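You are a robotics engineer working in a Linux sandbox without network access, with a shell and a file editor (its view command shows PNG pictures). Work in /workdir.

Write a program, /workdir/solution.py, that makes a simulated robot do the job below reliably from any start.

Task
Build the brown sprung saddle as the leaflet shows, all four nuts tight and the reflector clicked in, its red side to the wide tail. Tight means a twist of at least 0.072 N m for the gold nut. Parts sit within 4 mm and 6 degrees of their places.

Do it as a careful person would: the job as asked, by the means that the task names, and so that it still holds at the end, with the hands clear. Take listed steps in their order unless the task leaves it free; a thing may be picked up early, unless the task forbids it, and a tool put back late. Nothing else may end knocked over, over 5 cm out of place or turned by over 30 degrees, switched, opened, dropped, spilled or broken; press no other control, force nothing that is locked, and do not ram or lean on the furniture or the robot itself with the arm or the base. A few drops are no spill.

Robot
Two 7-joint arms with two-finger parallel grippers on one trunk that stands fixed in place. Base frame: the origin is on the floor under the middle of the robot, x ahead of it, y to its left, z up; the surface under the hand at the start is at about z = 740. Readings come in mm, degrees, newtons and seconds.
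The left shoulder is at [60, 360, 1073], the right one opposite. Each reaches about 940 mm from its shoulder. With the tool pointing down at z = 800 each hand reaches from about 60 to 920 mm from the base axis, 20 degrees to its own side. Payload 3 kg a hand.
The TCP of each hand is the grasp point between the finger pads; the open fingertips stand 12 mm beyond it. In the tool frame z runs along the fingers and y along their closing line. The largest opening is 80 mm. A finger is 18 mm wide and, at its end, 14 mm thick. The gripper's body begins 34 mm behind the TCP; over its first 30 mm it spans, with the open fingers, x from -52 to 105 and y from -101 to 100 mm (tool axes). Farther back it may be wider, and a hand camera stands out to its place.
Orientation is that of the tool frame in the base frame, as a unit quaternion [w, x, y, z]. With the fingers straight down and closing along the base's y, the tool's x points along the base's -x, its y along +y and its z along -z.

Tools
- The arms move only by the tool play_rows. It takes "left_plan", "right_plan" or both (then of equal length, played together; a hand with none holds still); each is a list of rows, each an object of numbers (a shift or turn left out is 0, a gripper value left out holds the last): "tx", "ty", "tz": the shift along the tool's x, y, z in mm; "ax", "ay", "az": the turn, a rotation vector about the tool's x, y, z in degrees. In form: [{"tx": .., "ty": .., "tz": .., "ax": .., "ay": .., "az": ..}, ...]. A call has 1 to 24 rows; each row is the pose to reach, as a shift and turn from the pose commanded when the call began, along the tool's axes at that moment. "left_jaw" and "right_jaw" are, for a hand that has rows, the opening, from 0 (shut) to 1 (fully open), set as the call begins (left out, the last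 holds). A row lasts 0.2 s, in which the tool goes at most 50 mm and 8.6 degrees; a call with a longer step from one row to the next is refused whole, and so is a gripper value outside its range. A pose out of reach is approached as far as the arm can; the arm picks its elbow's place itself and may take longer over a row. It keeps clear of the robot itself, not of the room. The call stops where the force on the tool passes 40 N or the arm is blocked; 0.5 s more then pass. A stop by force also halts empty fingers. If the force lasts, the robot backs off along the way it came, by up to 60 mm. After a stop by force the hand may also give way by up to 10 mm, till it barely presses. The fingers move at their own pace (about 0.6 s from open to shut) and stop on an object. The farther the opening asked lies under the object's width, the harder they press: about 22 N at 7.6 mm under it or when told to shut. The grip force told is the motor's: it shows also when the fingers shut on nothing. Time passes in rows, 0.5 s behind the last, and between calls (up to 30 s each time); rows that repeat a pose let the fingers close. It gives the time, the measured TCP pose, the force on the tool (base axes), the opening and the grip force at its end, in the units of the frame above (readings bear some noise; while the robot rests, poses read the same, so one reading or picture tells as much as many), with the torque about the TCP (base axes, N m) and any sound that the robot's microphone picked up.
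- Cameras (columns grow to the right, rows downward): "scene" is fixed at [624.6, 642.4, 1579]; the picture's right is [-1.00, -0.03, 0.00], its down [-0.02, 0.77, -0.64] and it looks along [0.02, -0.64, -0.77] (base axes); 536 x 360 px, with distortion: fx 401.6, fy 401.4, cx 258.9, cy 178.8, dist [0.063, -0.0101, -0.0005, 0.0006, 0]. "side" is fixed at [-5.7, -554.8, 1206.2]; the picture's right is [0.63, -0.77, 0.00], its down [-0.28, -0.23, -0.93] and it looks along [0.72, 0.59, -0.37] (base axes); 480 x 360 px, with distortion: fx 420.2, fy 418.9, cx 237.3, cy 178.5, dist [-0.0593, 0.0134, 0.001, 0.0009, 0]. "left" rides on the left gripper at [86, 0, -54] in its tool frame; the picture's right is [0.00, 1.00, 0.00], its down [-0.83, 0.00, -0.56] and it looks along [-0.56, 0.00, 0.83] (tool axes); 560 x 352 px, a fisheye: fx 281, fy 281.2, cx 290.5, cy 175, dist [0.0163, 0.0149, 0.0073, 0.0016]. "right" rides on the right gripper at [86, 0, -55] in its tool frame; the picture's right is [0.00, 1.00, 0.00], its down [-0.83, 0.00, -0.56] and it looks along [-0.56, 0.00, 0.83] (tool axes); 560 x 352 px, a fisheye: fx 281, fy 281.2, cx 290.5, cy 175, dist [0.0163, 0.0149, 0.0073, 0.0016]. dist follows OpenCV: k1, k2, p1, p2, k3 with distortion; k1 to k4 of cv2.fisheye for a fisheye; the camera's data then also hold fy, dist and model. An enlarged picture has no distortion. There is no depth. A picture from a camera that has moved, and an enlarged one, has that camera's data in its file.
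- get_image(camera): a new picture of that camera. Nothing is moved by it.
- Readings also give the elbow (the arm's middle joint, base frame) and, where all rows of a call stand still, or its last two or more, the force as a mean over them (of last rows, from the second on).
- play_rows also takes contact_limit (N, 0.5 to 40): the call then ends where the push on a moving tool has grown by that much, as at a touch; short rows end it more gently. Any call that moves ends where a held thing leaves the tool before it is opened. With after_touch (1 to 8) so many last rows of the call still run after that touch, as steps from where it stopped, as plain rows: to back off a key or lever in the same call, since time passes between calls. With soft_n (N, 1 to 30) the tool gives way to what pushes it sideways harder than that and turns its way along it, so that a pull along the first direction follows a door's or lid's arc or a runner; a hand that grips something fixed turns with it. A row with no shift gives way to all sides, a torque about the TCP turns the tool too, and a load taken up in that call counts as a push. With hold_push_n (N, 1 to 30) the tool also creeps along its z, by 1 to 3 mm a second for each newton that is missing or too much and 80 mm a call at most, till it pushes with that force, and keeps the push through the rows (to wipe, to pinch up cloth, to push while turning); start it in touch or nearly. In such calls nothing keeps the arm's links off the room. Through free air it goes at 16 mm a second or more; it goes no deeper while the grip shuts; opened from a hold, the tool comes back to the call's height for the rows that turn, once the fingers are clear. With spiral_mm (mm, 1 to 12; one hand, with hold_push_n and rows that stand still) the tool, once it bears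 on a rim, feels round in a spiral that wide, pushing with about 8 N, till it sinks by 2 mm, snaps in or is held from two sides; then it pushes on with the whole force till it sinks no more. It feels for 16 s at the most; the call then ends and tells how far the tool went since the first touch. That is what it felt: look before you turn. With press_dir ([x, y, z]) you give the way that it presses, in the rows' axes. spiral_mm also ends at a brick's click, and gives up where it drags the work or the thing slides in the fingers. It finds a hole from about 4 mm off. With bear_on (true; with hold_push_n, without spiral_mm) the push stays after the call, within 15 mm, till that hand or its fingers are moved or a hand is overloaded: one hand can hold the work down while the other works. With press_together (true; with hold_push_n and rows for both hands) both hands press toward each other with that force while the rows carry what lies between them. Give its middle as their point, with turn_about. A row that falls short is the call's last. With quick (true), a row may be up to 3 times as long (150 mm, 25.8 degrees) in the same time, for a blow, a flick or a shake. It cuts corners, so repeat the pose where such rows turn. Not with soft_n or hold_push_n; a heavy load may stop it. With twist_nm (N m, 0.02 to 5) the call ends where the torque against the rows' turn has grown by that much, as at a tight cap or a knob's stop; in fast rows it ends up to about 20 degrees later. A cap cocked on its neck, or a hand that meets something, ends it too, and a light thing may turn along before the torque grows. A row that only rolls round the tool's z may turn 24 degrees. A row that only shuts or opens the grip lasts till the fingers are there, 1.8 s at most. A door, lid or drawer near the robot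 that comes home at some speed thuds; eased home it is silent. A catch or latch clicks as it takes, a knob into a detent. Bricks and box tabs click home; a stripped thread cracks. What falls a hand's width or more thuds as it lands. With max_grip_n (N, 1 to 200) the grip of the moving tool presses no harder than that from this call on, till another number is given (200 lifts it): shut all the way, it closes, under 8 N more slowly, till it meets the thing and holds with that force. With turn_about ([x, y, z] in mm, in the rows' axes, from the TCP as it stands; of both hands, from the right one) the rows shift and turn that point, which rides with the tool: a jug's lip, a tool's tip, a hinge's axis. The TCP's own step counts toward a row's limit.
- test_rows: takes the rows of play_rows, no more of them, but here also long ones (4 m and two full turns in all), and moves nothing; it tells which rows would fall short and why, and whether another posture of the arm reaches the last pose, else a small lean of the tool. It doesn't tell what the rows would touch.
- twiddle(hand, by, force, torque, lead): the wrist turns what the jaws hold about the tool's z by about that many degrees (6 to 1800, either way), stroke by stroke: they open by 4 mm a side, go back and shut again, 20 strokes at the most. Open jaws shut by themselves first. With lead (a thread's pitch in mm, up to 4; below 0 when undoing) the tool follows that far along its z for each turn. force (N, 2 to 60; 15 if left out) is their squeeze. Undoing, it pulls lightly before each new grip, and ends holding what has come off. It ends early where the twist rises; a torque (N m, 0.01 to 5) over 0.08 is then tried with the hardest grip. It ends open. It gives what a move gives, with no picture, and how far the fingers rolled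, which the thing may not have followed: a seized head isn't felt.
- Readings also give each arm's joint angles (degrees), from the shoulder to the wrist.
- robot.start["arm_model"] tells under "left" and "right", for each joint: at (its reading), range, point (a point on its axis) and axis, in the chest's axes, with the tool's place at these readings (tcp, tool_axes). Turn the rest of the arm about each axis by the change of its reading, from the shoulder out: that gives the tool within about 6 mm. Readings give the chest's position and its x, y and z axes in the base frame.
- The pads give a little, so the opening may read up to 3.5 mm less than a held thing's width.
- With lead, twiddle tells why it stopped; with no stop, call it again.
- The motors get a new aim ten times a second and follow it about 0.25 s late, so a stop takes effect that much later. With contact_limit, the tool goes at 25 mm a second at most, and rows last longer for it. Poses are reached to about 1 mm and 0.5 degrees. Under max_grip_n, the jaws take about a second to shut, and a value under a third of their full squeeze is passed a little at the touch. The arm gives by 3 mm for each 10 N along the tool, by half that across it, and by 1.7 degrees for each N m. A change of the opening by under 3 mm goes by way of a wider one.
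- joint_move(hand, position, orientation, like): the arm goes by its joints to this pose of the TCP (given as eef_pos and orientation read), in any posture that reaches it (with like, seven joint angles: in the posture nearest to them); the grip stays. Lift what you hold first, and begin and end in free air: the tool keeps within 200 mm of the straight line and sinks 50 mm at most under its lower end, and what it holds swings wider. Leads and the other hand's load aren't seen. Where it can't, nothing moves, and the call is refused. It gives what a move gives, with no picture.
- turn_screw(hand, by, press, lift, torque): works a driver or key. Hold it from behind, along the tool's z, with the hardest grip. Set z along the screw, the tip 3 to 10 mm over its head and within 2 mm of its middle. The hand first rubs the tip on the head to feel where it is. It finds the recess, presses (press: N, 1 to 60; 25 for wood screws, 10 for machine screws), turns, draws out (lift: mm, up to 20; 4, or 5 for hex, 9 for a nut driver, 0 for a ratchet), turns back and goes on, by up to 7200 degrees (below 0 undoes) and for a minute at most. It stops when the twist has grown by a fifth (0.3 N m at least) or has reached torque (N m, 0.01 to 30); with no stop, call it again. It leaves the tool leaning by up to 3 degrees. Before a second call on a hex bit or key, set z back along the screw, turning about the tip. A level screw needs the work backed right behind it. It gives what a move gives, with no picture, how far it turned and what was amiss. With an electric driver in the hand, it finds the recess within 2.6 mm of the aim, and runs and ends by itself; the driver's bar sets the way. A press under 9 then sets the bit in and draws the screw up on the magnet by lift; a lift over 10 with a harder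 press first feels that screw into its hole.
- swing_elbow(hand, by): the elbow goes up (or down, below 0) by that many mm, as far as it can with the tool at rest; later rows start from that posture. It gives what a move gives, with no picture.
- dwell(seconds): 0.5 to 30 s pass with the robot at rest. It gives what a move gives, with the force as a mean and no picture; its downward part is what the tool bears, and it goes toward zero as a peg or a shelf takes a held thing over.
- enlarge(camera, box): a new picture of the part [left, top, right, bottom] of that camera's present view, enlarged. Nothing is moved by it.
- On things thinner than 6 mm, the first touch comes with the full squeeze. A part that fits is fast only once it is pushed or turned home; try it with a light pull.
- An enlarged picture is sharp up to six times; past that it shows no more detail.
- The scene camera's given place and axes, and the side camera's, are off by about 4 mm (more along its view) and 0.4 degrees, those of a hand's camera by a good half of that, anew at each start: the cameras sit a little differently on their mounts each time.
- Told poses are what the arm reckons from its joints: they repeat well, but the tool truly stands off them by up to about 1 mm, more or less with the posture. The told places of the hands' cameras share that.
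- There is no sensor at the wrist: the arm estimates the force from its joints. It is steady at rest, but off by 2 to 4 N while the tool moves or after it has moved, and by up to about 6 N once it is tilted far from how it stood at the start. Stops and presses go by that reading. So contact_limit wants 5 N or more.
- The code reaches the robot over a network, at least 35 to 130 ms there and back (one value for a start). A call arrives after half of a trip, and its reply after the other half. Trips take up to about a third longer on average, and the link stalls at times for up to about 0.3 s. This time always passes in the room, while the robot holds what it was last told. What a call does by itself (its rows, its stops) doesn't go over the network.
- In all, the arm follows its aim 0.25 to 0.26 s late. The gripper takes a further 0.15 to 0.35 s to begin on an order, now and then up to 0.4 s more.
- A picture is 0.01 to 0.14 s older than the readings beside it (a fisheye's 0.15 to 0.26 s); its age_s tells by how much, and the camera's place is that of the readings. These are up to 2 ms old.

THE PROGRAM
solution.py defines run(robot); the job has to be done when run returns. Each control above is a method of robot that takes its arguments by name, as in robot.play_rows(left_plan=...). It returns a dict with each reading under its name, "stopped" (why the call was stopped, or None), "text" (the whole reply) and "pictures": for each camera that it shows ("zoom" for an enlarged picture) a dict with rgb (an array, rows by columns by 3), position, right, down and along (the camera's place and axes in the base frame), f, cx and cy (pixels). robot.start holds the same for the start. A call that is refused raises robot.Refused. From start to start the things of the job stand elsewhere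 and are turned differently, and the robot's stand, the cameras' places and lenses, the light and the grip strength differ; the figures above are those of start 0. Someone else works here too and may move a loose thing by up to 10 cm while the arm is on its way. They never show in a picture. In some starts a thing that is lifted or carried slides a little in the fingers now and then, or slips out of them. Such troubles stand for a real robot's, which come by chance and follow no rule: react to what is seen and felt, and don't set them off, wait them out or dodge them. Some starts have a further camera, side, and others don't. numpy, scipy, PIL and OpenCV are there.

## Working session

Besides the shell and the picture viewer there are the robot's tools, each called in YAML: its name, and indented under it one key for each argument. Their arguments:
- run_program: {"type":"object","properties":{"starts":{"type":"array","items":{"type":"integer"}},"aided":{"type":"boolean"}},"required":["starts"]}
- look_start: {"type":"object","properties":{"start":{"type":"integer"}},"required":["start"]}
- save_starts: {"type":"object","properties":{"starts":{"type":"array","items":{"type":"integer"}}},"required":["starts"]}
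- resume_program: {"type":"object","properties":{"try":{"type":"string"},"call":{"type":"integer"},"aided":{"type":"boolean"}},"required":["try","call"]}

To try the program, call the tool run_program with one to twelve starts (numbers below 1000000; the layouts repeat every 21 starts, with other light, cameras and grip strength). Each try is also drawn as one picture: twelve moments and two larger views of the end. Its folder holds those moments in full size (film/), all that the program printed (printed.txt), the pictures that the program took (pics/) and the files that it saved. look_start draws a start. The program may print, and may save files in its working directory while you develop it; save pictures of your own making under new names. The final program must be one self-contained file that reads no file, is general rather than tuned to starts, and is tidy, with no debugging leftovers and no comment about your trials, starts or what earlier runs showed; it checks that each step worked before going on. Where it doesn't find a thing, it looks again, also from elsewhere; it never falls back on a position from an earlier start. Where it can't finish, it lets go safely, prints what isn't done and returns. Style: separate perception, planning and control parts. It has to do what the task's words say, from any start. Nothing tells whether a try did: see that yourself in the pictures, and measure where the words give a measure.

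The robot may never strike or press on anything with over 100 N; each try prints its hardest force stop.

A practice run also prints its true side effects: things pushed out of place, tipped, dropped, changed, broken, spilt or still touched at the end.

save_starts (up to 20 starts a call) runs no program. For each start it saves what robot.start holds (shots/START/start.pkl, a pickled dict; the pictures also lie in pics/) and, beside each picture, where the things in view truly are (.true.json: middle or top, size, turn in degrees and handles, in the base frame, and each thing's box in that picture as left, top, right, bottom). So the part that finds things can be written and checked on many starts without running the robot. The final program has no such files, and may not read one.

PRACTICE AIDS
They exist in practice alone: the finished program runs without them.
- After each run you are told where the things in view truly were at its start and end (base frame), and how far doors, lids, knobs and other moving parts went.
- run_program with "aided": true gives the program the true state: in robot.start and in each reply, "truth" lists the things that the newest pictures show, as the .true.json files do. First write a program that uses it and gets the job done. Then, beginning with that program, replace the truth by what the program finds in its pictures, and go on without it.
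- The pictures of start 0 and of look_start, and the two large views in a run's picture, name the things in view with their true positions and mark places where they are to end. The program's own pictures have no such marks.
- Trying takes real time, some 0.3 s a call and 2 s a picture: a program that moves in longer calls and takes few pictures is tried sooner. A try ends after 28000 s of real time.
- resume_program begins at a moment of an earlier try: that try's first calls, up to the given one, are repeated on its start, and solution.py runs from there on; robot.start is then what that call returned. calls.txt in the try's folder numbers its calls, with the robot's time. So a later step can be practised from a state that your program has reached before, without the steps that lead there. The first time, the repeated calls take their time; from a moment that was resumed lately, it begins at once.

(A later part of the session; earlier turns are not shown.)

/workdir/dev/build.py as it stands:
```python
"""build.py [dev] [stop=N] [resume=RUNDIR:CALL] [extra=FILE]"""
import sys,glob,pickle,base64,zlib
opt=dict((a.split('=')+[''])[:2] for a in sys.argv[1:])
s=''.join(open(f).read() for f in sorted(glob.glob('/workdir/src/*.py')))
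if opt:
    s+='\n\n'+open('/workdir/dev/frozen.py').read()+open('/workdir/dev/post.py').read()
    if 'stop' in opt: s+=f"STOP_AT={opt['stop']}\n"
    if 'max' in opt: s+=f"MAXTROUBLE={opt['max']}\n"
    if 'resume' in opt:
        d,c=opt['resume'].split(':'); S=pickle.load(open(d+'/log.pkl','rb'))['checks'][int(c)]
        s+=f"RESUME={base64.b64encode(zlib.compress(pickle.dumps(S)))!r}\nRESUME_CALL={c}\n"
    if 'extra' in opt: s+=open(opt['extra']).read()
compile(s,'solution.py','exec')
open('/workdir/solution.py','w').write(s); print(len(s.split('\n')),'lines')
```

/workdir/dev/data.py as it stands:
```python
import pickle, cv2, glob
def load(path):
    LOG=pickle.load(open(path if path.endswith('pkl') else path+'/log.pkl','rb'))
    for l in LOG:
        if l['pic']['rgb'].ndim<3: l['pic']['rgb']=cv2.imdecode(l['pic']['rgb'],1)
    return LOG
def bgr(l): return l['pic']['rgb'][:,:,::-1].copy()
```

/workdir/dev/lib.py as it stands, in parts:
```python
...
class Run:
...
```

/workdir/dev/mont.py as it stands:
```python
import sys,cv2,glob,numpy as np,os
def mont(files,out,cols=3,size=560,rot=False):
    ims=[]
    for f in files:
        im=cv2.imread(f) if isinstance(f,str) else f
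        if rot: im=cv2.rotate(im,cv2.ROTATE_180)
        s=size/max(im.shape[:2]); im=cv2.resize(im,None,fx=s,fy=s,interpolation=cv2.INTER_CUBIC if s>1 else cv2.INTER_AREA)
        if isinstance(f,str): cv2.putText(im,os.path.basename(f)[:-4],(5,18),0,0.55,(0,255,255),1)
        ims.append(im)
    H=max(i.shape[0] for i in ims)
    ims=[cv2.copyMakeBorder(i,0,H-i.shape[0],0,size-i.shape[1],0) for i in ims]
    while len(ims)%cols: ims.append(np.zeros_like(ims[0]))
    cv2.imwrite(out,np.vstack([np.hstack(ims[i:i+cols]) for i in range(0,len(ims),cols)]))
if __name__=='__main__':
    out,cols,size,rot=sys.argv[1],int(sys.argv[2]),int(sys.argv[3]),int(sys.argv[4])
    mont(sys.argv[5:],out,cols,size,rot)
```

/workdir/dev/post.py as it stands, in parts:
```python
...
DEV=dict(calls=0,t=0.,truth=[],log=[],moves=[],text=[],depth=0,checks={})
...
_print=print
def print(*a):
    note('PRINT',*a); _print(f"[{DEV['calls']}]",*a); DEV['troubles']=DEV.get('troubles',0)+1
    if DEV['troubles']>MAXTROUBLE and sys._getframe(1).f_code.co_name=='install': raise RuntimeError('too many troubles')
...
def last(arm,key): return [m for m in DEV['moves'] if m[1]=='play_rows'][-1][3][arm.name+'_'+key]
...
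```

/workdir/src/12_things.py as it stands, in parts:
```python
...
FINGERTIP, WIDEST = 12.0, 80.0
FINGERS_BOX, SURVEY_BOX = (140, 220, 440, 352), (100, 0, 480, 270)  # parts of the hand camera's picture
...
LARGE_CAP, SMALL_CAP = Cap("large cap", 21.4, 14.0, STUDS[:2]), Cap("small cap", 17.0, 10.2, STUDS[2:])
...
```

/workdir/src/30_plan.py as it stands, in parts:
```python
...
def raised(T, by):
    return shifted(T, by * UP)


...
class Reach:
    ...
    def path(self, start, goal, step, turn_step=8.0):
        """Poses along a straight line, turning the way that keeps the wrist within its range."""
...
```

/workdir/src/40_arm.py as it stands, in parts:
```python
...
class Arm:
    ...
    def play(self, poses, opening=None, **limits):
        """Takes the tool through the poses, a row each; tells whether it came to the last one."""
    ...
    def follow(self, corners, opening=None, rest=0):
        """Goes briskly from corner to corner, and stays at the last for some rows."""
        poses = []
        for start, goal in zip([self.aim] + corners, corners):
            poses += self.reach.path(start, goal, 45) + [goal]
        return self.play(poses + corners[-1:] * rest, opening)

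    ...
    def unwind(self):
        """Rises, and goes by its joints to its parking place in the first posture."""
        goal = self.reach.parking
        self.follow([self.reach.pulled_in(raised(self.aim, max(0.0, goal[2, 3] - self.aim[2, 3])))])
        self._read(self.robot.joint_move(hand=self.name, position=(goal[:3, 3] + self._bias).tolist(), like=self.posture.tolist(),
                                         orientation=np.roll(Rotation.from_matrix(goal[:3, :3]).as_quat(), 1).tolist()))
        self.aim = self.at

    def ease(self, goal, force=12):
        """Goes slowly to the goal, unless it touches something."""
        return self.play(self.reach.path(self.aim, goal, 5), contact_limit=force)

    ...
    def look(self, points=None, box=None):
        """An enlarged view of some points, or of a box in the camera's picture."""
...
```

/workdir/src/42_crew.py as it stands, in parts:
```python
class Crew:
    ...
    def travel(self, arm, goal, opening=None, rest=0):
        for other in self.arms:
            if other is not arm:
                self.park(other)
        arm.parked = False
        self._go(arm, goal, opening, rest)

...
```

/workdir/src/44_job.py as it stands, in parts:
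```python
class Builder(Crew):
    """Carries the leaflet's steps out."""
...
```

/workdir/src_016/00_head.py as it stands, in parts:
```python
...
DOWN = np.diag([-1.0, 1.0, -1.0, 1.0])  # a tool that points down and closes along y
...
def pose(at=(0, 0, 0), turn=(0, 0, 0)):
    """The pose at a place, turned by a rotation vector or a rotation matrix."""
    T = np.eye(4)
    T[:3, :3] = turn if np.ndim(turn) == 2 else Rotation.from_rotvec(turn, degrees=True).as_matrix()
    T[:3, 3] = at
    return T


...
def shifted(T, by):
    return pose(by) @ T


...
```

```bash
cd /workdir && export OMP_NUM_THREADS=1; (timeout 400 python3 dev/plantest.py 0 11 > /tmp/p1.txt & timeout 400 python3 dev/plantest.py 17 7 > /tmp/p2.txt; wait); grep -h "nut\|NONE\|STAGE\|==" /tmp/p1.txt /tmp/p2.txt | cut -c1-190; cat > /tmp/x_unwind.py <<'EOF'
_fw=Builder.find_work
def fw(self):
    _fw(self)
    for arm in self.arms:
        self.travel(arm,arm.reach.parking@pose((-100,0,60))); arm.unwind(); arm.parked=True
Builder.find_work=fw
EOF
python3 dev/build.py dev stop=4 max=6 extra=/tmp/x_unwind.py
```

```text
== layout 0 [690.   0.] 14
  nut         right tilt 0 cost 2.4 skew 0 vant 2.1 [lean 0 turn -9 str 620] 0.2s set [lean 0 turn 80 str 619] | r 180 l0 c2.1 | r 120 l0 c4.0 | r 120 l0 c4.0
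  nut         right tilt 0 cost 1.0 skew 0 vant 2.1 [lean 0 turn 17 str 569] 0.2s set [lean 0 turn 80 str 560] | r 180 l0 c1.9 | r 60 l0 c4.2 | r 60 l0 c4.2
  nut         right tilt 0 cost 2.9 skew 0 vant 2.3 [lean 0 turn -26 str 631] 0.2s set [lean 0 turn 70 str 706] | r 60 l7 c5.7 | r 60 l7 c5.7 | r 60 l7 c5.7
  nut         right tilt 0 cost 1.3 skew 0 vant 2.1 [lean 0 turn 60 str 581] 0.2s set [lean 0 turn 30 str 675] | r 60 l0 c4.2 | r 60 l0 c4.2 | r 60 l0 c4.2
== layout 11 [740.   0.] 14
  nut         right tilt 0 cost 2.4 skew 0 vant 2.1 [lean 0 turn -9 str 669] 0.2s set [lean 0 turn 80 str 660] | r 180 l0 c2.1 | r 120 l0 c4.0 | r 120 l0 c4.0
  nut         right tilt 0 cost 1.0 skew 0 vant 2.1 [lean 0 turn 17 str 618] 0.2s set [lean 0 turn 80 str 605] | r 180 l0 c1.9 | r 60 l0 c4.2 | r 60 l0 c4.2
  nut         right tilt 0 cost 13.1 skew 0 vant 2.1 [lean 14 turn 60 str 599] 0.3s set [lean 14 turn 50 str 703] | r 60 l21 c9.8 | r 60 l21 c11.0 | r 60 l21 c11.0
  nut         right tilt 0 cost 6.1 skew 0 vant 2.3 [lean 7 turn 94 str 676] 0.2s set [lean 7 turn 30 str 695] | r 60 l14 c8.2 | r 60 l7 c8.5 | r 60 l7 c8.4
== layout 17 [ 690. -100.] 14
  nut         right tilt 0 cost 2.4 skew 0 vant 2.1 [lean 0 turn -9 str 610] 0.3s set [lean 0 turn 80 str 565] | r 180 l0 c1.9 | r 120 l0 c4.2 | r 120 l0 c4.2
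  nut         right tilt 0 cost 1.0 skew 0 vant 2.1 [lean 0 turn 17 str 559] 0.3s set [lean 0 turn 70 str 520] | r 180 l0 c1.8 | r 60 l0 c4.2 | r 60 l0 c4.2
  nut         right tilt 0 cost 1.0 skew 0 vant 2.3 [lean 0 turn -26 str 614] 0.3s set [lean 0 turn 80 str 661] | r 60 l0 c4.2 | r 60 l0 c4.2 | r 60 l0 c4.2
  nut         right tilt 0 cost 1.3 skew 0 vant 2.1 [lean 0 turn 60 str 563] 0.3s set [lean 0 turn 30 str 638] | r 60 l0 c4.1 | r 60 l0 c4.1 | r 60 l0 c4.1
== layout 7 [ 740. -100.] 14
  nut         right tilt 0 cost 2.4 skew 0 vant 2.1 [lean 0 turn -9 str 660] 0.3s set [lean 0 turn 80 str 609] | r 180 l0 c1.9 | r 120 l0 c4.3 | r 120 l0 c4.3
  nut         right tilt 0 cost 1.0 skew 0 vant 2.1 [lean 0 turn 17 str 609] 0.3s set [lean 0 turn 70 str 567] | r 180 l0 c1.7 | r 60 l0 c4.2 | r 60 l0 c4.2
  nut         right tilt 0 cost 3.2 skew 0 vant 2.3 [lean 0 turn -26 str 663] 0.2s set [lean 0 turn 70 str 707] | r 60 l7 c5.9 | r 60 l7 c5.9 | r 60 l7 c5.9
  nut         right tilt 0 cost 1.3 skew 0 vant 2.1 [lean 0 turn 60 str 612] 0.2s set [lean 0 turn 30 str 686] | r 60 l0 c4.1 | r 60 l0 c4.1 | r 60 l0 c4.1
2070 lines
```

run_program:
  starts: [8,10]
  aided: true

```text
start 8: the program ran to its end; ended at 1625 s after 754 calls; force stops 0; side effects: none; picture: runs/017_start8/film.png
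truly, at the start (base frame, mm): wide coil spring middle [457.0, 18.0, 763.0], turned 73.0 degrees; large spring cap middle [600.0, 85.0, 764.0], turned -90.0 degrees; wide coil spring middle [554.0, 163.0, 775.0], turned -176.0 degrees; large spring cap middle [497.0, 228.0, 758.0], turned -88.0 degrees; slim coil spring middle [462.0, -322.0, 763.0], turned -121.0 degrees; small spring cap middle [812.0, -122.0, 749.0], turned -11.0 degrees; slim coil spring middle [729.0, -439.0, 775.0], turned 75.0 degrees; small spring cap middle [636.0, -412.0, 758.0], turned 169.0 degrees; rail frame middle [715.0, 145.0, 770.0], turned -90.0 degrees; gold nut middle [650.0, -290.0, 768.0], turned -90.0 degrees; gold nut middle [650.0, -345.0, 768.0], turned -73.0 degrees; gold nut middle [702.0, -290.0, 768.0], turned -56.0 degrees; gold nut middle [702.0, -345.0, 768.0], turned -39.0 degrees; tail reflector middle [793.0, -315.0, 772.0], turned -94.0 degrees; brown saddle middle [640.0, -100.0, 825.0], turned -90.0 degrees; saddle work board middle [640.0, -100.0, 777.0], turned -90.0 degrees
truly, at the end (base frame, mm): wide coil spring middle [580.0, -154.0, 853.0], turned 71.0 degrees; large spring cap middle [580.0, -154.0, 877.0], turned -90.0 degrees; wide coil spring middle [580.0, -45.0, 853.0], turned -172.0 degrees; large spring cap middle [580.0, -45.0, 877.0], turned -88.0 degrees; slim coil spring middle [698.0, -133.0, 853.0], turned -89.0 degrees; small spring cap middle [817.0, -123.0, 746.0], turned -35.0 degrees; slim coil spring middle [698.0, -66.0, 853.0], turned 77.0 degrees; small spring cap middle [698.0, -66.0, 877.0], turned 171.0 degrees; rail frame middle [715.0, 145.0, 770.0], turned -90.0 degrees; gold nut middle [650.0, -290.0, 768.0],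 turned -90.0 degrees; gold nut middle [650.0, -345.0, 768.0], turned -73.0 degrees; gold nut middle [702.0, -290.0, 768.0], turned -56.0 degrees; gold nut middle [702.0, -345.0, 768.0], turned -39.0 degrees; tail reflector middle [793.0, -315.0, 772.0], turned -94.0 degrees; yellow cloth middle [876.0, 382.0, 758.0], its own corners [[760.0, 344.0, 741.0], [851.0, 378.0, 741.0], [994.0, 477.0, 741.0], [886.0, 336.0, 795.0]], 21% lying open; saddle leaflet middle [981.0, -55.0, 873.0], turned -87.0 degrees
[241] small cap: none is to be found where a hand can take it
[331] small cap: none is to be found where a hand can take it
[424] small cap: none is to be found where a hand can take it
[502] small cap: none is to be found where a hand can take it
[587] small cap: none is to be found where a hand can take it
[667] small cap: none is to be found where a hand can take it
[754] small cap: none is to be found where a hand can take it
 try: _run(Spy(robot))
         ~~~~^^^^^^^^^^^^
  File "solution.py", line 1911, in run
    while steps and builder.install(*steps[0]):
                    ~~~~~~~~~~~~~~~^^^^^^^^^^^
  File "solution.py", line 2038, in install
    return _install(self,kind,seat)
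  File "solution.py", line 1652, in install
    print(f"{kind.name}: {trouble}")
    ~~~~~^^^^^^^^^^^^^^^^^^^^^^^^^^^
  File "solution.py", line 1966, in print
    if DEV['troubles']>MAXTROUBLE and sys._getframe(1).f_code.co_name=='install': raise RuntimeError('too many troubles')
                                                                                  ^^^^^^^^^^^^^^^^^^^^^^^^^^^^^^^^^^^^^^^
RuntimeError: too many troubles

calls 754 time 1625.0

start 10: the program ran to its end; ended at 1796 s after 766 calls; force stops 0; side effects: none; picture: runs/017_start10/film.png
truly, at the start (base frame, mm): wide coil spring middle [602.0, 167.0, 775.0], turned -10.0 degrees; large spring cap middle [874.0, 87.0, 746.0], turned -85.0 degrees; wide coil spring middle [503.0, 168.0, 768.0], turned 121.0 degrees; large spring cap middle [514.0, 321.0, 749.0], turned -85.0 degrees; slim coil spring middle [630.0, -208.0, 775.0], turned -40.0 degrees; small spring cap middle [634.0, -346.0, 758.0], turned 152.0 degrees; slim coil spring middle [513.0, -248.0, 763.0], turned -164.0 degrees; small spring cap middle [862.0, -303.0, 749.0], turned 169.0 degrees; rail frame middle [765.0, 245.0, 770.0], turned -90.0 degrees; gold nut middle [700.0, -190.0, 768.0], turned -90.0 degrees; gold nut middle [700.0, -245.0, 768.0], turned -73.0 degrees; gold nut middle [752.0, -190.0, 768.0], turned -56.0 degrees; gold nut middle [752.0, -245.0, 768.0], turned -39.0 degrees; tail reflector middle [696.0, -340.0, 772.0], turned -141.0 degrees; brown saddle middle [690.0, 0.0, 825.0], turned -90.0 degrees; saddle work board middle [690.0, 0.0, 777.0], turned -90.0 degrees
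truly, at the end (base frame, mm): wide coil spring middle [630.0, 56.0, 853.0], turned -8.0 degrees; large spring cap middle [876.0, 113.0, 746.0], turned -104.0 degrees; wide coil spring middle [629.0, -55.0, 853.0], turned 123.0 degrees; large spring cap middle [629.0, 56.0, 877.0], turned -79.0 degrees; slim coil spring middle [748.0, -32.0, 853.0], turned -43.0 degrees; small spring cap middle [634.0, -346.0, 758.0], turned 152.0 degrees; slim coil spring middle [748.0, 33.0, 853.0], turned -161.0 degrees; small spring cap middle [862.0, -303.0, 749.0], turned 169.0 degrees; rail frame middle [765.0, 245.0, 770.0], turned -90.0 degrees; gold nut middle [700.0, -190.0, 768.0], turned -90.0 degrees; gold nut middle [700.0, -245.0, 768.0], turned -73.0 degrees; gold nut middle [752.0, -190.0, 768.0], turned -56.0 degrees; gold nut middle [752.0, -245.0, 768.0], turned -39.0 degrees; tail reflector middle [696.0, -340.0, 772.0], turned -141.0 degrees; yellow cloth middle [926.0, 482.0, 758.0], its own corners [[810.0, 444.0, 741.0], [901.0, 478.0, 741.0], [1044.0, 577.0, 741.0], [936.0, 436.0, 795.0]], 21% lying open
[246] large cap: none is to be found where a hand can take it
[336] large cap: none is to be found where a hand can take it
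[414] large cap: none is to be found where a hand can take it
[508] large cap: none is to be found where a hand can take it
[588] large cap: none is to be found where a hand can take it
[678] large cap: none is to be found where a hand can take it
[766] large cap: none is to be found where a hand can take it
 try: _run(Spy(robot))
         ~~~~^^^^^^^^^^^^
  File "solution.py", line 1911, in run
    while steps and builder.install(*steps[0]):
                    ~~~~~~~~~~~~~~~^^^^^^^^^^^
  File "solution.py", line 2038, in install
    return _install(self,kind,seat)
  File "solution.py", line 1652, in install
    print(f"{kind.name}: {trouble}")
    ~~~~~^^^^^^^^^^^^^^^^^^^^^^^^^^^
  File "solution.py", line 1966, in print
    if DEV['troubles']>MAXTROUBLE and sys._getframe(1).f_code.co_name=='install': raise RuntimeError('too many troubles')
                                                                                  ^^^^^^^^^^^^^^^^^^^^^^^^^^^^^^^^^^^^^^^
RuntimeError: too many troubles

calls 766 time 1795.8
```

```bash
cd /workdir; grep -n "UNWOUND" runs/017_start8/dev.txt | head; for s in 8 10; do n=$(grep -n "plan_drag" runs/017_start$s/dev.txt | head -1 | cut -d: -f1); sed -n "$((n-8)),$((n+45))p" runs/017_start$s/dev.txt | cut -c1-220; echo ------; done
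```

```text
25:[27 64s]    UNWOUND [-19.4 -37.3   3.9 147.4   2.7  69.9 -17.4] off [-0.  -0.2 -0. ]
26:[30 69s]    UNWOUND [ -3.  -37.4  -9.9 147.   -6.5  70.2  -8.8] off [ 0.7  0.7 -0.4]
469:[475 988s]    UNWOUND [-19.8 -37.4   4.2 147.5   2.7  69.7 -17.2] off [-0.   0.2 -0.3]
[176 334s] ========= small cap [ 58. -33.  47.]
[176 334s] #74 plan_pick/likeliest 0s [ 811.8 -122.5  748.2] NONE
[181 344s] #75 fit_part/refit 0s small cap [ 810.9 -122.5  748.7] tilt 22 sup 0.67 err [-1.1 -0.5 -0.3] truetilt 20 moved [-0.9  0.   0.5]
[181 344s] #76 spot_parts/inspect 1s 
        reflector [802.7 -67.2 759.4] tilt 13 sup 0.25 err [  9.7 247.8 -12.6] truetilt 0 dyaw 3
        small cap [ 810.9 -122.5  748.7] tilt 22 sup 0.67 err [-1.1 -0.5 -0.3] truetilt 20
[181 344s] #77 polished/inspect 1s small cap [ 810.9 -122.5  748.7] tilt 22 sup 0.67 err [-1.1 -0.5 -0.3] truetilt 20 moved [-0.  0. -0.]
[181 344s] #78 plan_pick/choose 0s [ 810.9 -122.5  748.7] NONE
[181 344s] #79 plan_drag/drag 1s NONE
[185 351s] #80 fit_part/refit 0s nut [ 700.9 -344.4  767.5] tilt 1 sup 0.64 err [-1.1  0.6 -0.5] truetilt 0 dyaw -0 moved [-0.5  0.8 -0.7]
[185 351s] #81 spot_parts/inspect 2s 
        nut [ 648.5 -344.3  767.5] tilt 1 sup 0.67 err [-1.5  0.7 -0.5] truetilt 0 dyaw 0
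        nut [ 700.9 -344.4  767.5] tilt 1 sup 0.65 err [-1.1  0.6 -0.5] truetilt 0 dyaw 0
        nut [ 701.  -289.   767.5] tilt 1 sup 0.66 err [-1.   1.  -0.5] truetilt 0 dyaw -0
[185 351s] #82 polished/inspect 1s nut [ 700.9 -344.4  767.5] tilt 1 sup 0.65 err [-1.1  0.6 -0.5] truetilt 0 dyaw 0 moved [0. 0. 0.]
[189 358s] #83 fit_part/refit 0s nut [ 649.2 -345.1  768.4] tilt 1 sup 0.66 err [-0.8 -0.1  0.4] truetilt 0 dyaw 0 moved [ 0.7 -0.8  0.9]
[189 358s] #84 spot_parts/inspect 2s 
        nut [ 649.4 -290.1  768.4] tilt 1 sup 0.63 err [-0.6 -0.1  0.4] truetilt 0 dyaw -0
        nut [ 701.2 -345.2  768.5] tilt 1 sup 0.72 err [-0.8 -0.2  0.5] truetilt 0 dyaw 0
        nut [ 649.2 -345.1  768.4] tilt 1 sup 0.66 err [-0.8 -0.1  0.4] truetilt 0 dyaw 0
[189 358s] #85 polished/inspect 1s nut [ 649.2 -345.1  768.4] tilt 1 sup 0.66 err [-0.8 -0.1  0.4] truetilt 0 dyaw 0 moved [ 0. -0.  0.]
[193 364s] #86 fit_part/refit 0s nut [ 701.1 -344.8  768.3] tilt 1 sup 0.65 err [-0.9  0.2  0.3] truetilt 0 dyaw 0 moved [-0.1  0.5 -0.2]
[193 364s] #87 spot_parts/inspect 2s 
        nut [ 648.9 -344.6  768.2] tilt 1 sup 0.68 err [-1.1  0.4  0.2] truetilt 0 dyaw 0
        nut [ 701.1 -344.8  768.3] tilt 1 sup 0.65 err [-0.9  0.2  0.3] truetilt 0 dyaw 0
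        nut [ 701.1 -289.7  768.3] tilt 1 sup 0.67 err [-0.9  0.3  0.3] truetilt 0 dyaw -0
[193 364s] #88 polished/inspect 1s nut [ 701.1 -344.8  768.3] tilt 1 sup 0.65 err [-0.9  0.2  0.3] truetilt 0 dyaw 0 moved [0. 0. 0.]
[197 371s] #89 fit_part/refit 0s nut [ 649.1 -344.8  768.2] tilt 1 sup 0.68 err [-0.9  0.2  0.2] truetilt 0 dyaw -0 moved [ 0.2 -0.2 -0. ]
[197 371s] #90 spot_parts/inspect 1s 
        nut [ 649.1 -344.8  768.2] tilt 1 sup 0.68 err [-0.9  0.2  0.2] truetilt 0 dyaw -0
        nut [ 649.2 -289.7  768.3] tilt 1 sup 0.63 err [-0.8  0.3  0.3] truetilt 0 dyaw -1
        nut [ 701.2 -344.9  768.3] tilt 0 sup 0.75 err [-0.8  0.1  0.3] truetilt 0 dyaw -0
[197 371s] #91 polished/inspect 1s nut [ 649.1 -344.8  768.2] tilt 1 sup 0.68 err [-0.9  0.2  0.2] truetilt 0 dyaw -0 moved [0. 0. 0.]
[201 377s] #92 fit_part/refit 0s nut [ 701.4 -345.   769. ] tilt 1 sup 0.64 err [-0.6 -0.   1. ] truetilt 0 dyaw 0 moved [ 0.2 -0.1  0.7]
[201 377s] #93 spot_parts/inspect 2s 
        nut [ 649.6 -344.9  769. ] tilt 1 sup 0.69 err [-0.4  0.1  1. ] truetilt 0 dyaw 1
        nut [ 701.4 -345.   769. ] tilt 1 sup 0.64 err [-0.6 -0.   1. ] truetilt 0 dyaw 0
        nut [ 701.4 -290.   768.9] tilt 1 sup 0.66 err [-0.6 -0.   0.9] truetilt 0 dyaw 0
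[201 377s] #94 polished/inspect 1s nut [ 701.4 -345.   769. ] tilt 1 sup 0.64 err [-0.6 -0.   1. ] truetilt 0 dyaw 0 moved [-0.  0.  0.]
[205 384s] #95 fit_part/refit 0s nut [ 649.3 -345.   768.7] tilt 1 sup 0.64 err [-0.7  0.   0.7] truetilt 0 dyaw 0 moved [-0.2 -0.1 -0.4]
[205 384s] #96 spot_parts/inspect 2s 
        nut [ 649.3 -345.   768.7] tilt 1 sup 0.64 err [-0.7  0.   0.7] truetilt 0 dyaw 0
        nut [ 649.4 -290.   768.5] tilt 1 sup 0.61 err [-0.6  0.   0.5] truetilt 0 dyaw -1
        nut [ 701.2 -345.1  768.7] tilt 1 sup 0.73 err [-0.8 -0.1  0.7] truetilt 0 dyaw 0
[205 384s] #97 polished/inspect 1s nut [ 649.3 -345.   768.7] tilt 1 sup 0.64 err [-0.7  0.   0.7] truetilt 0 dyaw 0 moved [0. 0. 0.]
[209 391s] #98 fit_part/refit 0s nut [ 701.  -344.7  768. ] tilt 1 sup 0.58 err [-1.   0.3  0. ] truetilt 0 dyaw 0 moved [-0.2  0.4 -0.7]
[209 391s] #99 spot_parts/inspect 2s 
        nut [ 648.8 -344.5  768. ] tilt 1 sup 0.64 err [-1.2  0.5 -0. ] truetilt 0 dyaw 1
        nut [ 701.2 -289.5  767.9] tilt 1 sup 0.62 err [-0.8  0.5 -0.1] truetilt 0 dyaw -0
        nut [ 701.  -344.7  768. ] tilt 1 sup 0.58 err [-1.   0.3  0. ] truetilt 0 dyaw 0
[209 391s] #100 polished/inspect 1s nut [ 701.  -344.7  768. ] tilt 1 sup 0.58 err [-1.   0.3  0. ] truetilt 0 dyaw 0 moved [0. 0. 0.]
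[213 398s] #101 fit_part/refit 0s nut [ 701.  -289.7  768.1] tilt 1 sup 0.70 err [-1.   0.3  0.1] truetilt 0 dyaw -0 moved [-0.2 -0.2  0.2]
[213 398s] #102 spot_parts/inspect 3s 
        nut [ 648.9 -289.6  768.2] tilt 2 sup 0.69 err [-1.1  0.4  0.2] truetilt 0 dyaw 0
------
[148 299s] #55 fit_part/confirm 0s large cap [630.8  56.2 875.6] tilt 0 sup 0.75 err [ 1.8  0.2 -1.4] truetilt 0 moved [-0.5  0.2 -2. ]
[148 299s] ========= large cap [-60. -55.  47.]
[148 299s] #56 plan_pick/likeliest 0s [874.   88.  744.9] NONE
[152 305s] #57 fit_part/refit 0s large cap [874.5  87.4 745.6] tilt 1 sup 0.64 err [ 0.5  0.4 -0.4] truetilt 0 moved [ 0.5 -0.6  0.7]
[152 305s] #58 spot_parts/inspect 2s 
        large cap [874.5  87.4 745.6] tilt 1 sup 0.64 err [ 0.5  0.4 -0.4] truetilt 0
[152 305s] #59 polished/inspect 2s large cap [874.5  87.4 745.6] tilt 1 sup 0.64 err [ 0.5  0.4 -0.4] truetilt 0 moved [-0.  0.  0.]
[152 305s] #60 plan_pick/choose 0s [874.5  87.4 745.6] NONE
[152 305s] #61 plan_drag/drag 1s left lean 23 turn -165 str 710 open 80.0 by [ 0. 90.  0.] cost 10.1
[156 319s]    ease True short [0.4 0.1 0.1] F [-1.6, 1.6, -0.5] w 79.8
[157 320s]     reply ["stopped in row 2 (left hand): the force on the tool changed by as much as was asked; the commanded pose now lies on the row's line, as far along as th"]  {'contact_limit': 7}
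[157 320s]    ease False short [ 1.2 -0.1  7.6] F [-2.3, 2.0, -0.8] w 79.8
[159 327s] #62 plan_pick/likeliest 2s [873.8 159.2 745.6] cost 10.9 left lean 20 turn -20 str 701 griplean 21 skew 0 spare True
[164 337s] #63 fit_part/refit 0s large cap [873.  159.9 744.1] tilt 7 sup 0.08 err [ 7.  53.9 -4.9] truetilt 14 moved [-0.8  0.7 -1.5]
[164 337s] #64 spot_parts/inspect 4s 
        large cap [866.8 106.2 748.1] tilt 14 sup 0.66 err [ 0.8  0.2 -0.9] truetilt 14
        reflector [826.1 257.2 757.8] tilt 81 sup 0.39 err [130.1 597.2 -14.2] truetilt 0 dyaw 17
        reflector [832.5 227.7 748.7] tilt 102 sup 0.40 err [136.5 567.7 -23.3] truetilt 0 dyaw 30
        reflector [784.7 226.9 781. ] tilt 1 sup 0.29 err [ 88.7 566.9   9. ] truetilt 0 dyaw -39
[164 337s] #65 polished/inspect 2s large cap [866.8 106.2 748.2] tilt 14 sup 0.67 err [ 0.8  0.2 -0.8] truetilt 14 moved [-0. -0.  0.]
[164 337s] #66 polished/inspect 1s reflector [832.5 227.7 748.7] tilt 102 sup 0.40 err [136.5 567.7 -23.3] truetilt 0 dyaw 30 moved [0. 0. 0.]
[164 337s] #67 plan_pick/choose 0s [866.8 106.2 748.2] NONE
[164 337s] #68 plan_drag/drag 1s left lean 30 turn -64 str 706 open 80.0 by [ 0. 60.  0.] cost 10.1
[167 352s]    ease True short [-0.1 -0.2 -0.3] F [-2.7, 2.9, 3.1] w 79.8
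[168 353s]     reply ["stopped in row 2 (left hand): the force on the tool changed by as much as was asked; the commanded pose now lies on the row's line, as far along as th"]  {'contact_limit': 7}
[168 353s]    ease False short [-0.3  0.1  8.8] F [-1.0, 2.2, 0.3] w 79.8
[170 358s] #69 plan_pick/likeliest 2s [866.9 154.2 748.2] cost 14.9 left lean 14 turn -12 str 712 griplean 28 skew 0 spare True
[174 365s] #70 fit_part/refit 0s large cap [866.1 155.5 744.7] tilt 14 sup 0.09 err [-0.9 49.5 -4.3] truetilt 13 moved [-0.7  1.4 -3.5]
[174 365s] #71 spot_parts/inspect 5s 
        large cap [867.5 105.8 748.4] tilt 14 sup 0.66 err [ 0.5 -0.2 -0.6] truetilt 13
        reflector [823.9 253.7 755.5] tilt 91 sup 0.39 err [127.9 593.7 -16.5] truetilt 0 dyaw 27
        reflector [822.4 217.1 757.4] tilt 92 sup 0.29 err [126.4 557.1 -14.6] truetilt 0 dyaw 17
        reflector [780.4 226.6 781.2] tilt 2 sup 0.31 err [ 84.4 566.6   9.2] truetilt 0 dyaw -39
[174 365s] #72 polished/inspect 2s large cap [867.6 105.8 748.3] tilt 14 sup 0.66 err [ 0.6 -0.2 -0.7] truetilt 13 moved [ 0.1 -0.  -0.1]
[174 365s] #73 polished/inspect 1s reflector [823.7 212.2 755.6] tilt 91 sup 0.32 err [127.7 552.2 -16.4] truetilt 0 dyaw -17 moved [ 1.3 -4.9 -1.9]
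[174 365s] #74 plan_pick/choose 0s [867.6 105.8 748.3] NONE
[174 365s] #75 plan_drag/drag 1s left lean 40 turn -80 str 707 open 80.0 by [ 0. 60.  0.] cost 10.8
[177 382s]    ease True short [ 0.4  0.8 -0.2] F [-0.3, 1.1, 0.7] w 79.8
[178 383s]     reply ["stopped in row 2 (left hand): the force on the tool changed by as much as was asked; the commanded pose now lies on the row's line, as far along as th"]  {'contact_limit': 7}
[178 383s]    ease False short [0.3 0.6 8.6] F [-0.2, 1.5, 2.4] w 79.8
[180 388s] #76 plan_pick/likeliest 0s [867.7 153.3 748.3] NONE
[184 393s] #77 fit_part/refit 0s large cap [868.5 153.2 747.8] tilt 14 sup 0.09 err [-1.5 42.2 -1.2] truetilt 13 moved [ 0.8 -0.1 -0.5]
[184 393s] #78 spot_parts/inspect 4s 
        large cap [869.4 111.3 748.5] tilt 14 sup 0.70 err [-0.6  0.3 -0.5] truetilt 13
        reflector [832.9 231.1 772.5] tilt 2 sup 0.35 err [136.9 571.1   0.5] truetilt 0 dyaw -129
        reflector [963.9 169.1 757.3] tilt 18 sup 0.37 err [267.9 509.1 -14.7] truetilt 0 dyaw -131
[184 393s] #79 polished/inspect 2s large cap [869.4 111.3 748.5] tilt 14 sup 0.70 err [-0.6  0.3 -0.5] truetilt 13 moved [0. 0. 0.]
[184 393s] #80 polished/inspect 1s reflector [832.9 239.3 772.5] tilt 2 sup 0.42 err [136.9 579.3   0.5] truetilt 0 dyaw -129 moved [ 0.   8.2 -0. ]
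[184 393s] #81 plan_pick/choose 0s [869.4 111.3 748.5] NONE
[184 393s] #82 plan_drag/drag 1s left lean 5 turn -98 str 710 open 80.0 by [ 0. 60.  0.] cost 13.0
[187 409s]    ease True short [ 0.5 -0.3  0.2] F [-0.5, 0.9, 2.7] w 79.8
[188 410s]     reply ["stopped in row 2 (left hand): the force on the tool changed by as much as was asked; the commanded pose now lies on the row's line, as far along as th"]  {'contact_limit': 7}
[188 410s]    ease False short [ 1.1 -0.5  8.5] F [-0.8, 0.3, 1.3] w 79.8
[190 415s] #83 plan_pick/likeliest 0s [868.7 159.6 748.5] NONE
------
```

```bash
cd /workdir && python3 - <<'EOF'
import sys; sys.path.insert(0,'dev')
from lib import *
R=Run('017_start10')
for m in R.moves:
    if m[1]=='play_rows' and (155<=m[0]<=159 or 166<=m[0]<=170 or 177<=m[0]<=180):
        r=m[3]; print(m[0],{k:v for k,v in m[2].items()},r['left_eef_pos'],r['left_contact_force'],r['stopped'] and r['stopped'][:30])
EOF
grep -n "plan_drag" runs/017_start8/dev.txt | cut -c1-150 | head -30; grep -n "plan_drag" runs/017_start10/dev.txt | cut -c1-150 | head -20; ls runs/017_start10/pics | head -80 | tail -30
```

```text
155 {'left_plan': ({'tx': 0.0, 'ty': 0.0, 'tz': -0.0, 'ax': -0.0, 'ay': -0.0, 'az': 0.0}, 2)} [874.6, 142.9, 782.7] [-1.5, 2.5, -0.9] None
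156 {'left_plan': ({'tx': -4.687, 'ty': 0.686, 'tz': 11.035, 'ax': -0.0, 'ay': 0.0, 'az': 0.0}, 3), 'contact_limit': 12} [874.9, 142.7, 770.9] [-1.6, 1.6, -0.5] None
157 {'left_plan': ({'tx': -3.512, 'ty': 0.514, 'tz': 8.27, 'ax': 0.0, 'ay': 0.0, 'az': -0.0}, 2), 'contact_limit': 7} [875.7, 142.5, 769.4] [-2.3, 2.0, -0.8] stopped in row 2 (left hand): 
158 {'left_plan': ({'tx': 18.964, 'ty': -86.977, 'tz': 14.349, 'ax': 0.367, 'ay': 0.031, 'az': 0.264}, 19), 'contact_limit': 25} [873.6, 232.4, 768.7] [-2.1, 1.8, -1.2] None
159 {'left_plan': ({'tx': 6.021, 'ty': -0.881, 'tz': -14.178, 'ax': -0.0, 'ay': 0.0, 'az': -0.0}, 6)} [874.2, 232.6, 784.3] [-1.5, 3.2, -0.9] None
166 {'left_plan': ({'tx': 0.0, 'ty': 0.0, 'tz': 0.0, 'ax': -0.0, 'ay': 0.0, 'az': 0.0}, 2)} [896.4, 136.4, 801.9] [-0.5, 2.2, -1.4] None
167 {'left_plan': ({'tx': 5.441, 'ty': -3.84, 'tz': 11.727, 'ax': -0.0, 'ay': 0.0, 'az': 0.0}, 3), 'contact_limit': 12} [896.5, 135.7, 787.9] [-2.7, 2.9, 3.1] None
168 {'left_plan': ({'tx': 3.631, 'ty': -2.563, 'tz': 7.826, 'ax': -0.0, 'ay': -0.0, 'az': -0.0}, 2), 'contact_limit': 7} [896.3, 136.0, 788.0] [-1.0, 2.2, 0.3] stopped in row 2 (left hand): 
169 {'left_plan': ({'tx': 51.475, 'ty': 27.896, 'tz': -12.712, 'ax': -0.096, 'ay': -0.216, 'az': -0.256}, 13), 'contact_limit': 25} [896.6, 195.9, 786.4] [-0.5, 1.6, 0.7] None
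170 {'left_plan': ({'tx': -5.8, 'ty': 4.094, 'tz': -12.502, 'ax': 0.0, 'ay': 0.0, 'az': 0.0}, 6)} [896.8, 196.1, 800.6] [-0.2, 1.1, -0.8] None
177 {'left_plan': ({'tx': 7.236, 'ty': -4.389, 'tz': 10.094, 'ax': -0.0, 'ay': -0.0, 'az': 0.0}, 3), 'contact_limit': 12} [896.4, 111.8, 791.3] [-0.3, 1.1, 0.7] None
178 {'left_plan': ({'tx': 4.944, 'ty': -2.999, 'tz': 6.897, 'ax': 0.0, 'ay': 0.0, 'az': 0.0}, 2), 'contact_limit': 7} [896.3, 111.6, 791.1] [-0.2, 1.5, 2.4] stopped in row 2 (left hand): 
179 {'left_plan': ({'tx': 50.408, 'ty': 15.131, 'tz': -27.653, 'ax': -0.049, 'ay': 0.04, 'az': 0.005}, 13), 'contact_limit': 25} [896.2, 170.4, 789.7] [0.6, 0.4, 1.0] None
180 {'left_plan': ({'tx': -8.548, 'ty': 5.185, 'tz': -11.925, 'ax': 0.0, 'ay': 0.0, 'az': 0.0}, 6)} [896.1, 170.3, 804.8] [1.0, 1.4, 0.1] None
144:[181 344s] #79 plan_drag/drag 1s NONE
242:[245 454s] #130 plan_drag/drag 1s NONE
346:[335 635s] #176 plan_drag/drag 1s right lean 38 turn -28 str 706 open 80.0 by [ -0. -60.   0.] cost 21.6
358:[346 662s] #182 plan_drag/drag 1s right lean 23 turn 133 str 697 open 80.0 by [ -0. -60.   0.] cost 22.1
373:[357 689s] #188 plan_drag/drag 1s NONE
393:[375 742s] #195 plan_drag/drag 1s NONE
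431:[429 876s] #209 plan_drag/drag 1s right lean 36 turn -46 str 704 open 80.0 by [ -0. -60.   0.] cost 25.5
442:[440 904s] #215 plan_drag/drag 1s NONE
461:[457 947s] #222 plan_drag/drag 1s NONE
468:[462 961s] #227 plan_drag/drag 1s NONE
503:[506 1064s] #237 plan_drag/drag 1s NONE
531:[532 1121s] #248 plan_drag/drag 1s NONE
573:[591 1246s] #266 plan_drag/drag 1s NONE
633:[671 1422s] #287 plan_drag/drag 1s NONE
658:[697 1486s] #297 plan_drag/drag 1s NONE
698:[749 1610s] #311 plan_drag/drag 1s NONE
128:[152 305s] #61 plan_drag/drag 1s left lean 23 turn -165 str 710 open 80.0 by [ 0. 90.  0.] cost 10.1
142:[164 337s] #68 plan_drag/drag 1s left lean 30 turn -64 str 706 open 80.0 by [ 0. 60.  0.] cost 10.1
156:[174 365s] #75 plan_drag/drag 1s left lean 40 turn -80 str 707 open 80.0 by [ 0. 60.  0.] cost 10.8
169:[184 393s] #82 plan_drag/drag 1s left lean 5 turn -98 str 710 open 80.0 by [ 0. 60.  0.] cost 13.0
183:[194 420s] #89 plan_drag/drag 1s left lean 18 turn -124 str 712 open 0 by [30. 52.  0.] cost 17.3
199:[204 443s] #97 plan_drag/drag 1s NONE
250:[250 536s] #131 plan_drag/drag 1s NONE
275:[272 597s] #138 plan_drag/drag 1s NONE
303:[298 664s] #149 plan_drag/drag 1s NONE
329:[328 731s] #160 plan_drag/drag 1s NONE
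342:[340 756s] #170 plan_drag/drag 1s NONE
366:[362 816s] #177 plan_drag/drag 1s NONE
393:[388 876s] #188 plan_drag/drag 1s NONE
420:[418 941s] #199 plan_drag/drag 1s NONE
444:[440 999s] #206 plan_drag/drag 1s NONE
469:[462 1053s] #215 plan_drag/drag 1s NONE
479:[474 1077s] #224 plan_drag/drag 1s NONE
515:[512 1161s] #240 plan_drag/drag 1s NONE
540:[536 1224s] #247 plan_drag/drag 1s NONE
564:[558 1280s] #256 plan_drag/drag 1s NONE
075_zoom.json
075_zoom.png
077_zoom.json
077_zoom.png
085_zoom.json
085_zoom.png
087_zoom.json
087_zoom.png
090_zoom.json
090_zoom.png
092_zoom.json
092_zoom.png
099_zoom.json
099_zoom.png
102_zoom.json
102_zoom.png
109_zoom.json
109_zoom.png
111_zoom.json
111_zoom.png
113_zoom.json
113_zoom.png
115_zoom.json
115_zoom.png
118_zoom.json
118_zoom.png
121_zoom.json
121_zoom.png
123_zoom.json
123_zoom.png
```

```bash
cd /workdir && cat > /tmp/x_fric.py <<'EOF'
def EXTRA(b):
    arm=b.arms[1]; sc=b.scene
    def where():
        arm.look(box=SURVEY_BOX)
        t=min((t for t in DEV['truth'] if t['name']=='small spring cap'),key=lambda t:np.linalg.norm(np.subtract(t['centre'],(634,-346,758))))
        return np.array(t['centre']),t['tilt']
    sc.loose=[p for p in sc.loose if not(p.kind is SMALL_CAP and p.at[0,3]<700)]
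    b.travel(arm,pose((620,-346,900))@DOWN,WIDEST,rest=2)
    c,_=where()
    way=-1
    for name,lean,roll,opening,off,deep in [('flat',0,0,0,0,3.5),('corner r8',20,20,80,8,3.5),('corner r8',20,20,80,8,3.5),('hole',20,20,80,0,3.5),('hole',20,20,80,0,3.5),('hole',20,20,80,0,1.5),('hole',20,20,80,0,1.5),('edge r0',20,0,80,0,3.5),('hole small',8,8,80,0,3.5),('hole small',8,8,80,0,3.5)]:
        Rm=Rotation.from_euler('ZYX',[90,lean,roll],degrees=True).as_matrix()@DOWN[:3,:3]
        corner=np.array([-8*np.sign(lean),-np.sign(roll)*(opening/2+13) if roll else (opening/2+7)*(opening>0),12])
        tool=pose(c+(0,off,6)-Rm@corner,Rm)
        b.travel(arm,raised(tool,25),opening,rest=3)
        arm.ease(raised(tool,3)); arm.ease(raised(tool,-7),7)
        h=arm.at[2,3]-tool[2,3]
        start=raised(tool,h-deep); arm.play([start,start]); F0=last(arm,'contact_force')
        arm.play(arm.reach.path(start,shifted(start,(35*way,0,0)),5),contact_limit=30); F1=last(arm,'contact_force')
        arm.follow([raised(arm.aim,60)])
        n,tilt=where()
        _print(name,'deep',deep,'way',way,'touch',round(h,1),F0,F1,'moved',n-c,tilt)
        c=n; way=-1 if c[0]>620 else 1
    raise RuntimeError('end')
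EOF
python3 dev/build.py dev resume=runs/017_start10:148 extra=/tmp/x_fric.py
```

```text
2088 lines
```

resume_program:
  try: "017_start10"
  call: 148
  aided: true

```text
start 10: the program ran to its end; ended at 394 s after 75 calls; force stops 1, the hardest at 40 N; side effects: none; picture: runs/018_start10/film.png
truly, at the start (base frame, mm): wide coil spring middle [602.0, 167.0, 775.0], turned -10.0 degrees; large spring cap middle [874.0, 87.0, 746.0], turned -85.0 degrees; wide coil spring middle [503.0, 168.0, 768.0], turned 121.0 degrees; large spring cap middle [514.0, 321.0, 749.0], turned -85.0 degrees; slim coil spring middle [630.0, -208.0, 775.0], turned -40.0 degrees; small spring cap middle [634.0, -346.0, 758.0], turned 152.0 degrees; slim coil spring middle [513.0, -248.0, 763.0], turned -164.0 degrees; small spring cap middle [862.0, -303.0, 749.0], turned 169.0 degrees; rail frame middle [765.0, 245.0, 770.0], turned -90.0 degrees; gold nut middle [700.0, -190.0, 768.0], turned -90.0 degrees; gold nut middle [700.0, -245.0, 768.0], turned -73.0 degrees; gold nut middle [752.0, -190.0, 768.0], turned -56.0 degrees; gold nut middle [752.0, -245.0, 768.0], turned -39.0 degrees; tail reflector middle [696.0, -340.0, 772.0], turned -141.0 degrees; brown saddle middle [690.0, 0.0, 825.0], turned -90.0 degrees; saddle work board middle [690.0, 0.0, 777.0], turned -90.0 degrees
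truly, at the end (base frame, mm): wide coil spring middle [630.0, 56.0, 853.0], turned -8.0 degrees; large spring cap middle [874.0, 87.0, 746.0], turned -85.0 degrees; wide coil spring middle [629.0, -55.0, 853.0], turned 123.0 degrees; large spring cap middle [629.0, 56.0, 877.0], turned -79.0 degrees; slim coil spring middle [748.0, -32.0, 853.0], turned -43.0 degrees; small spring cap middle [622.0, -351.0, 758.0], turned 160.0 degrees; slim coil spring middle [748.0, 33.0, 853.0], turned -161.0 degrees; small spring cap middle [862.0, -303.0, 749.0], turned 169.0 degrees; rail frame middle [765.0, 245.0, 770.0], turned -90.0 degrees; gold nut middle [700.0, -190.0, 768.0], turned -90.0 degrees; gold nut middle [700.0, -245.0, 768.0], turned -73.0 degrees; gold nut middle [752.0, -190.0, 768.0], turned -56.0 degrees; gold nut middle [752.0, -245.0, 768.0], turned -39.0 degrees; tail reflector middle [685.0, -326.0, 757.0], turned -141.0 degrees; brown saddle middle [690.0, 0.0, 825.0], turned -90.0 degrees; saddle work board middle [690.0, 0.0, 777.0], turned -90.0 degrees
flat deep 3.5 way -1 touch 0.6 [-6.7, -2.9, 12.1] [0.2, -0.6, 1.4] moved [-4.  1.  0.] 0
corner r8 deep 3.5 way -1 touch 0.8 [0.1, 3.0, 11.4] [1.6, -1.3, 0.4] moved [ 0. -7.  0.] 0
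corner r8 deep 3.5 way -1 touch 1.1 [0.8, -0.2, 9.1] [2.3, -2.5, 0.6] moved [1. 1. 0.] 0
hole deep 3.5 way -1 touch -0.7 [-3.3, -2.0, 10.5] [2.8, -1.7, 3.3] moved [-1.  1.  0.] 0
hole deep 3.5 way -1 touch -0.8 [1.2, -1.9, 8.4] [2.4, -0.4, 1.3] moved [-1.  0.  0.] 0
hole deep 1.5 way -1 touch -0.9 [-1.2, -2.0, 6.1] [0.6, -3.1, 2.9] moved [-1. -1.  0.] 0
hole deep 1.5 way -1 touch -1.0 [-0.9, 0.6, 6.7] [1.9, 0.3, 1.5] moved [-2.  0.  0.] 0
edge r0 deep 3.5 way -1 touch 0.4 [-2.4, -0.7, 12.8] [2.5, 0.7, 1.9] moved [-1.  0.  0.] 0
hole small deep 3.5 way -1 touch -0.4 [-1.8, -1.9, 8.9] [3.2, -0.8, -0.3] moved [-2.  2.  0.] 0
hole small deep 3.5 way -1 touch 0.1 [-2.5, -1.5, 11.2] [3.3, 0.2, 2.8] moved [-1. -2.  0.] 0
Traceback (most recent call last):
  File "solution.py", line 2056, in run
    try: _run(Spy(robot))
         ~~~~^^^^^^^^^^^^
  File "solution.py", line 1910, in run
    builder.find_work()
    ~~~~~~~~~~~~~~~~~^^
  File "solution.py", line 2047, in find_work
    if EXTRA: EXTRA(self)
              ~~~~~^^^^^^
  File "solution.py", line 2087, in EXTRA
    raise RuntimeError('end')
RuntimeError: end

calls 223 time 394.1
```

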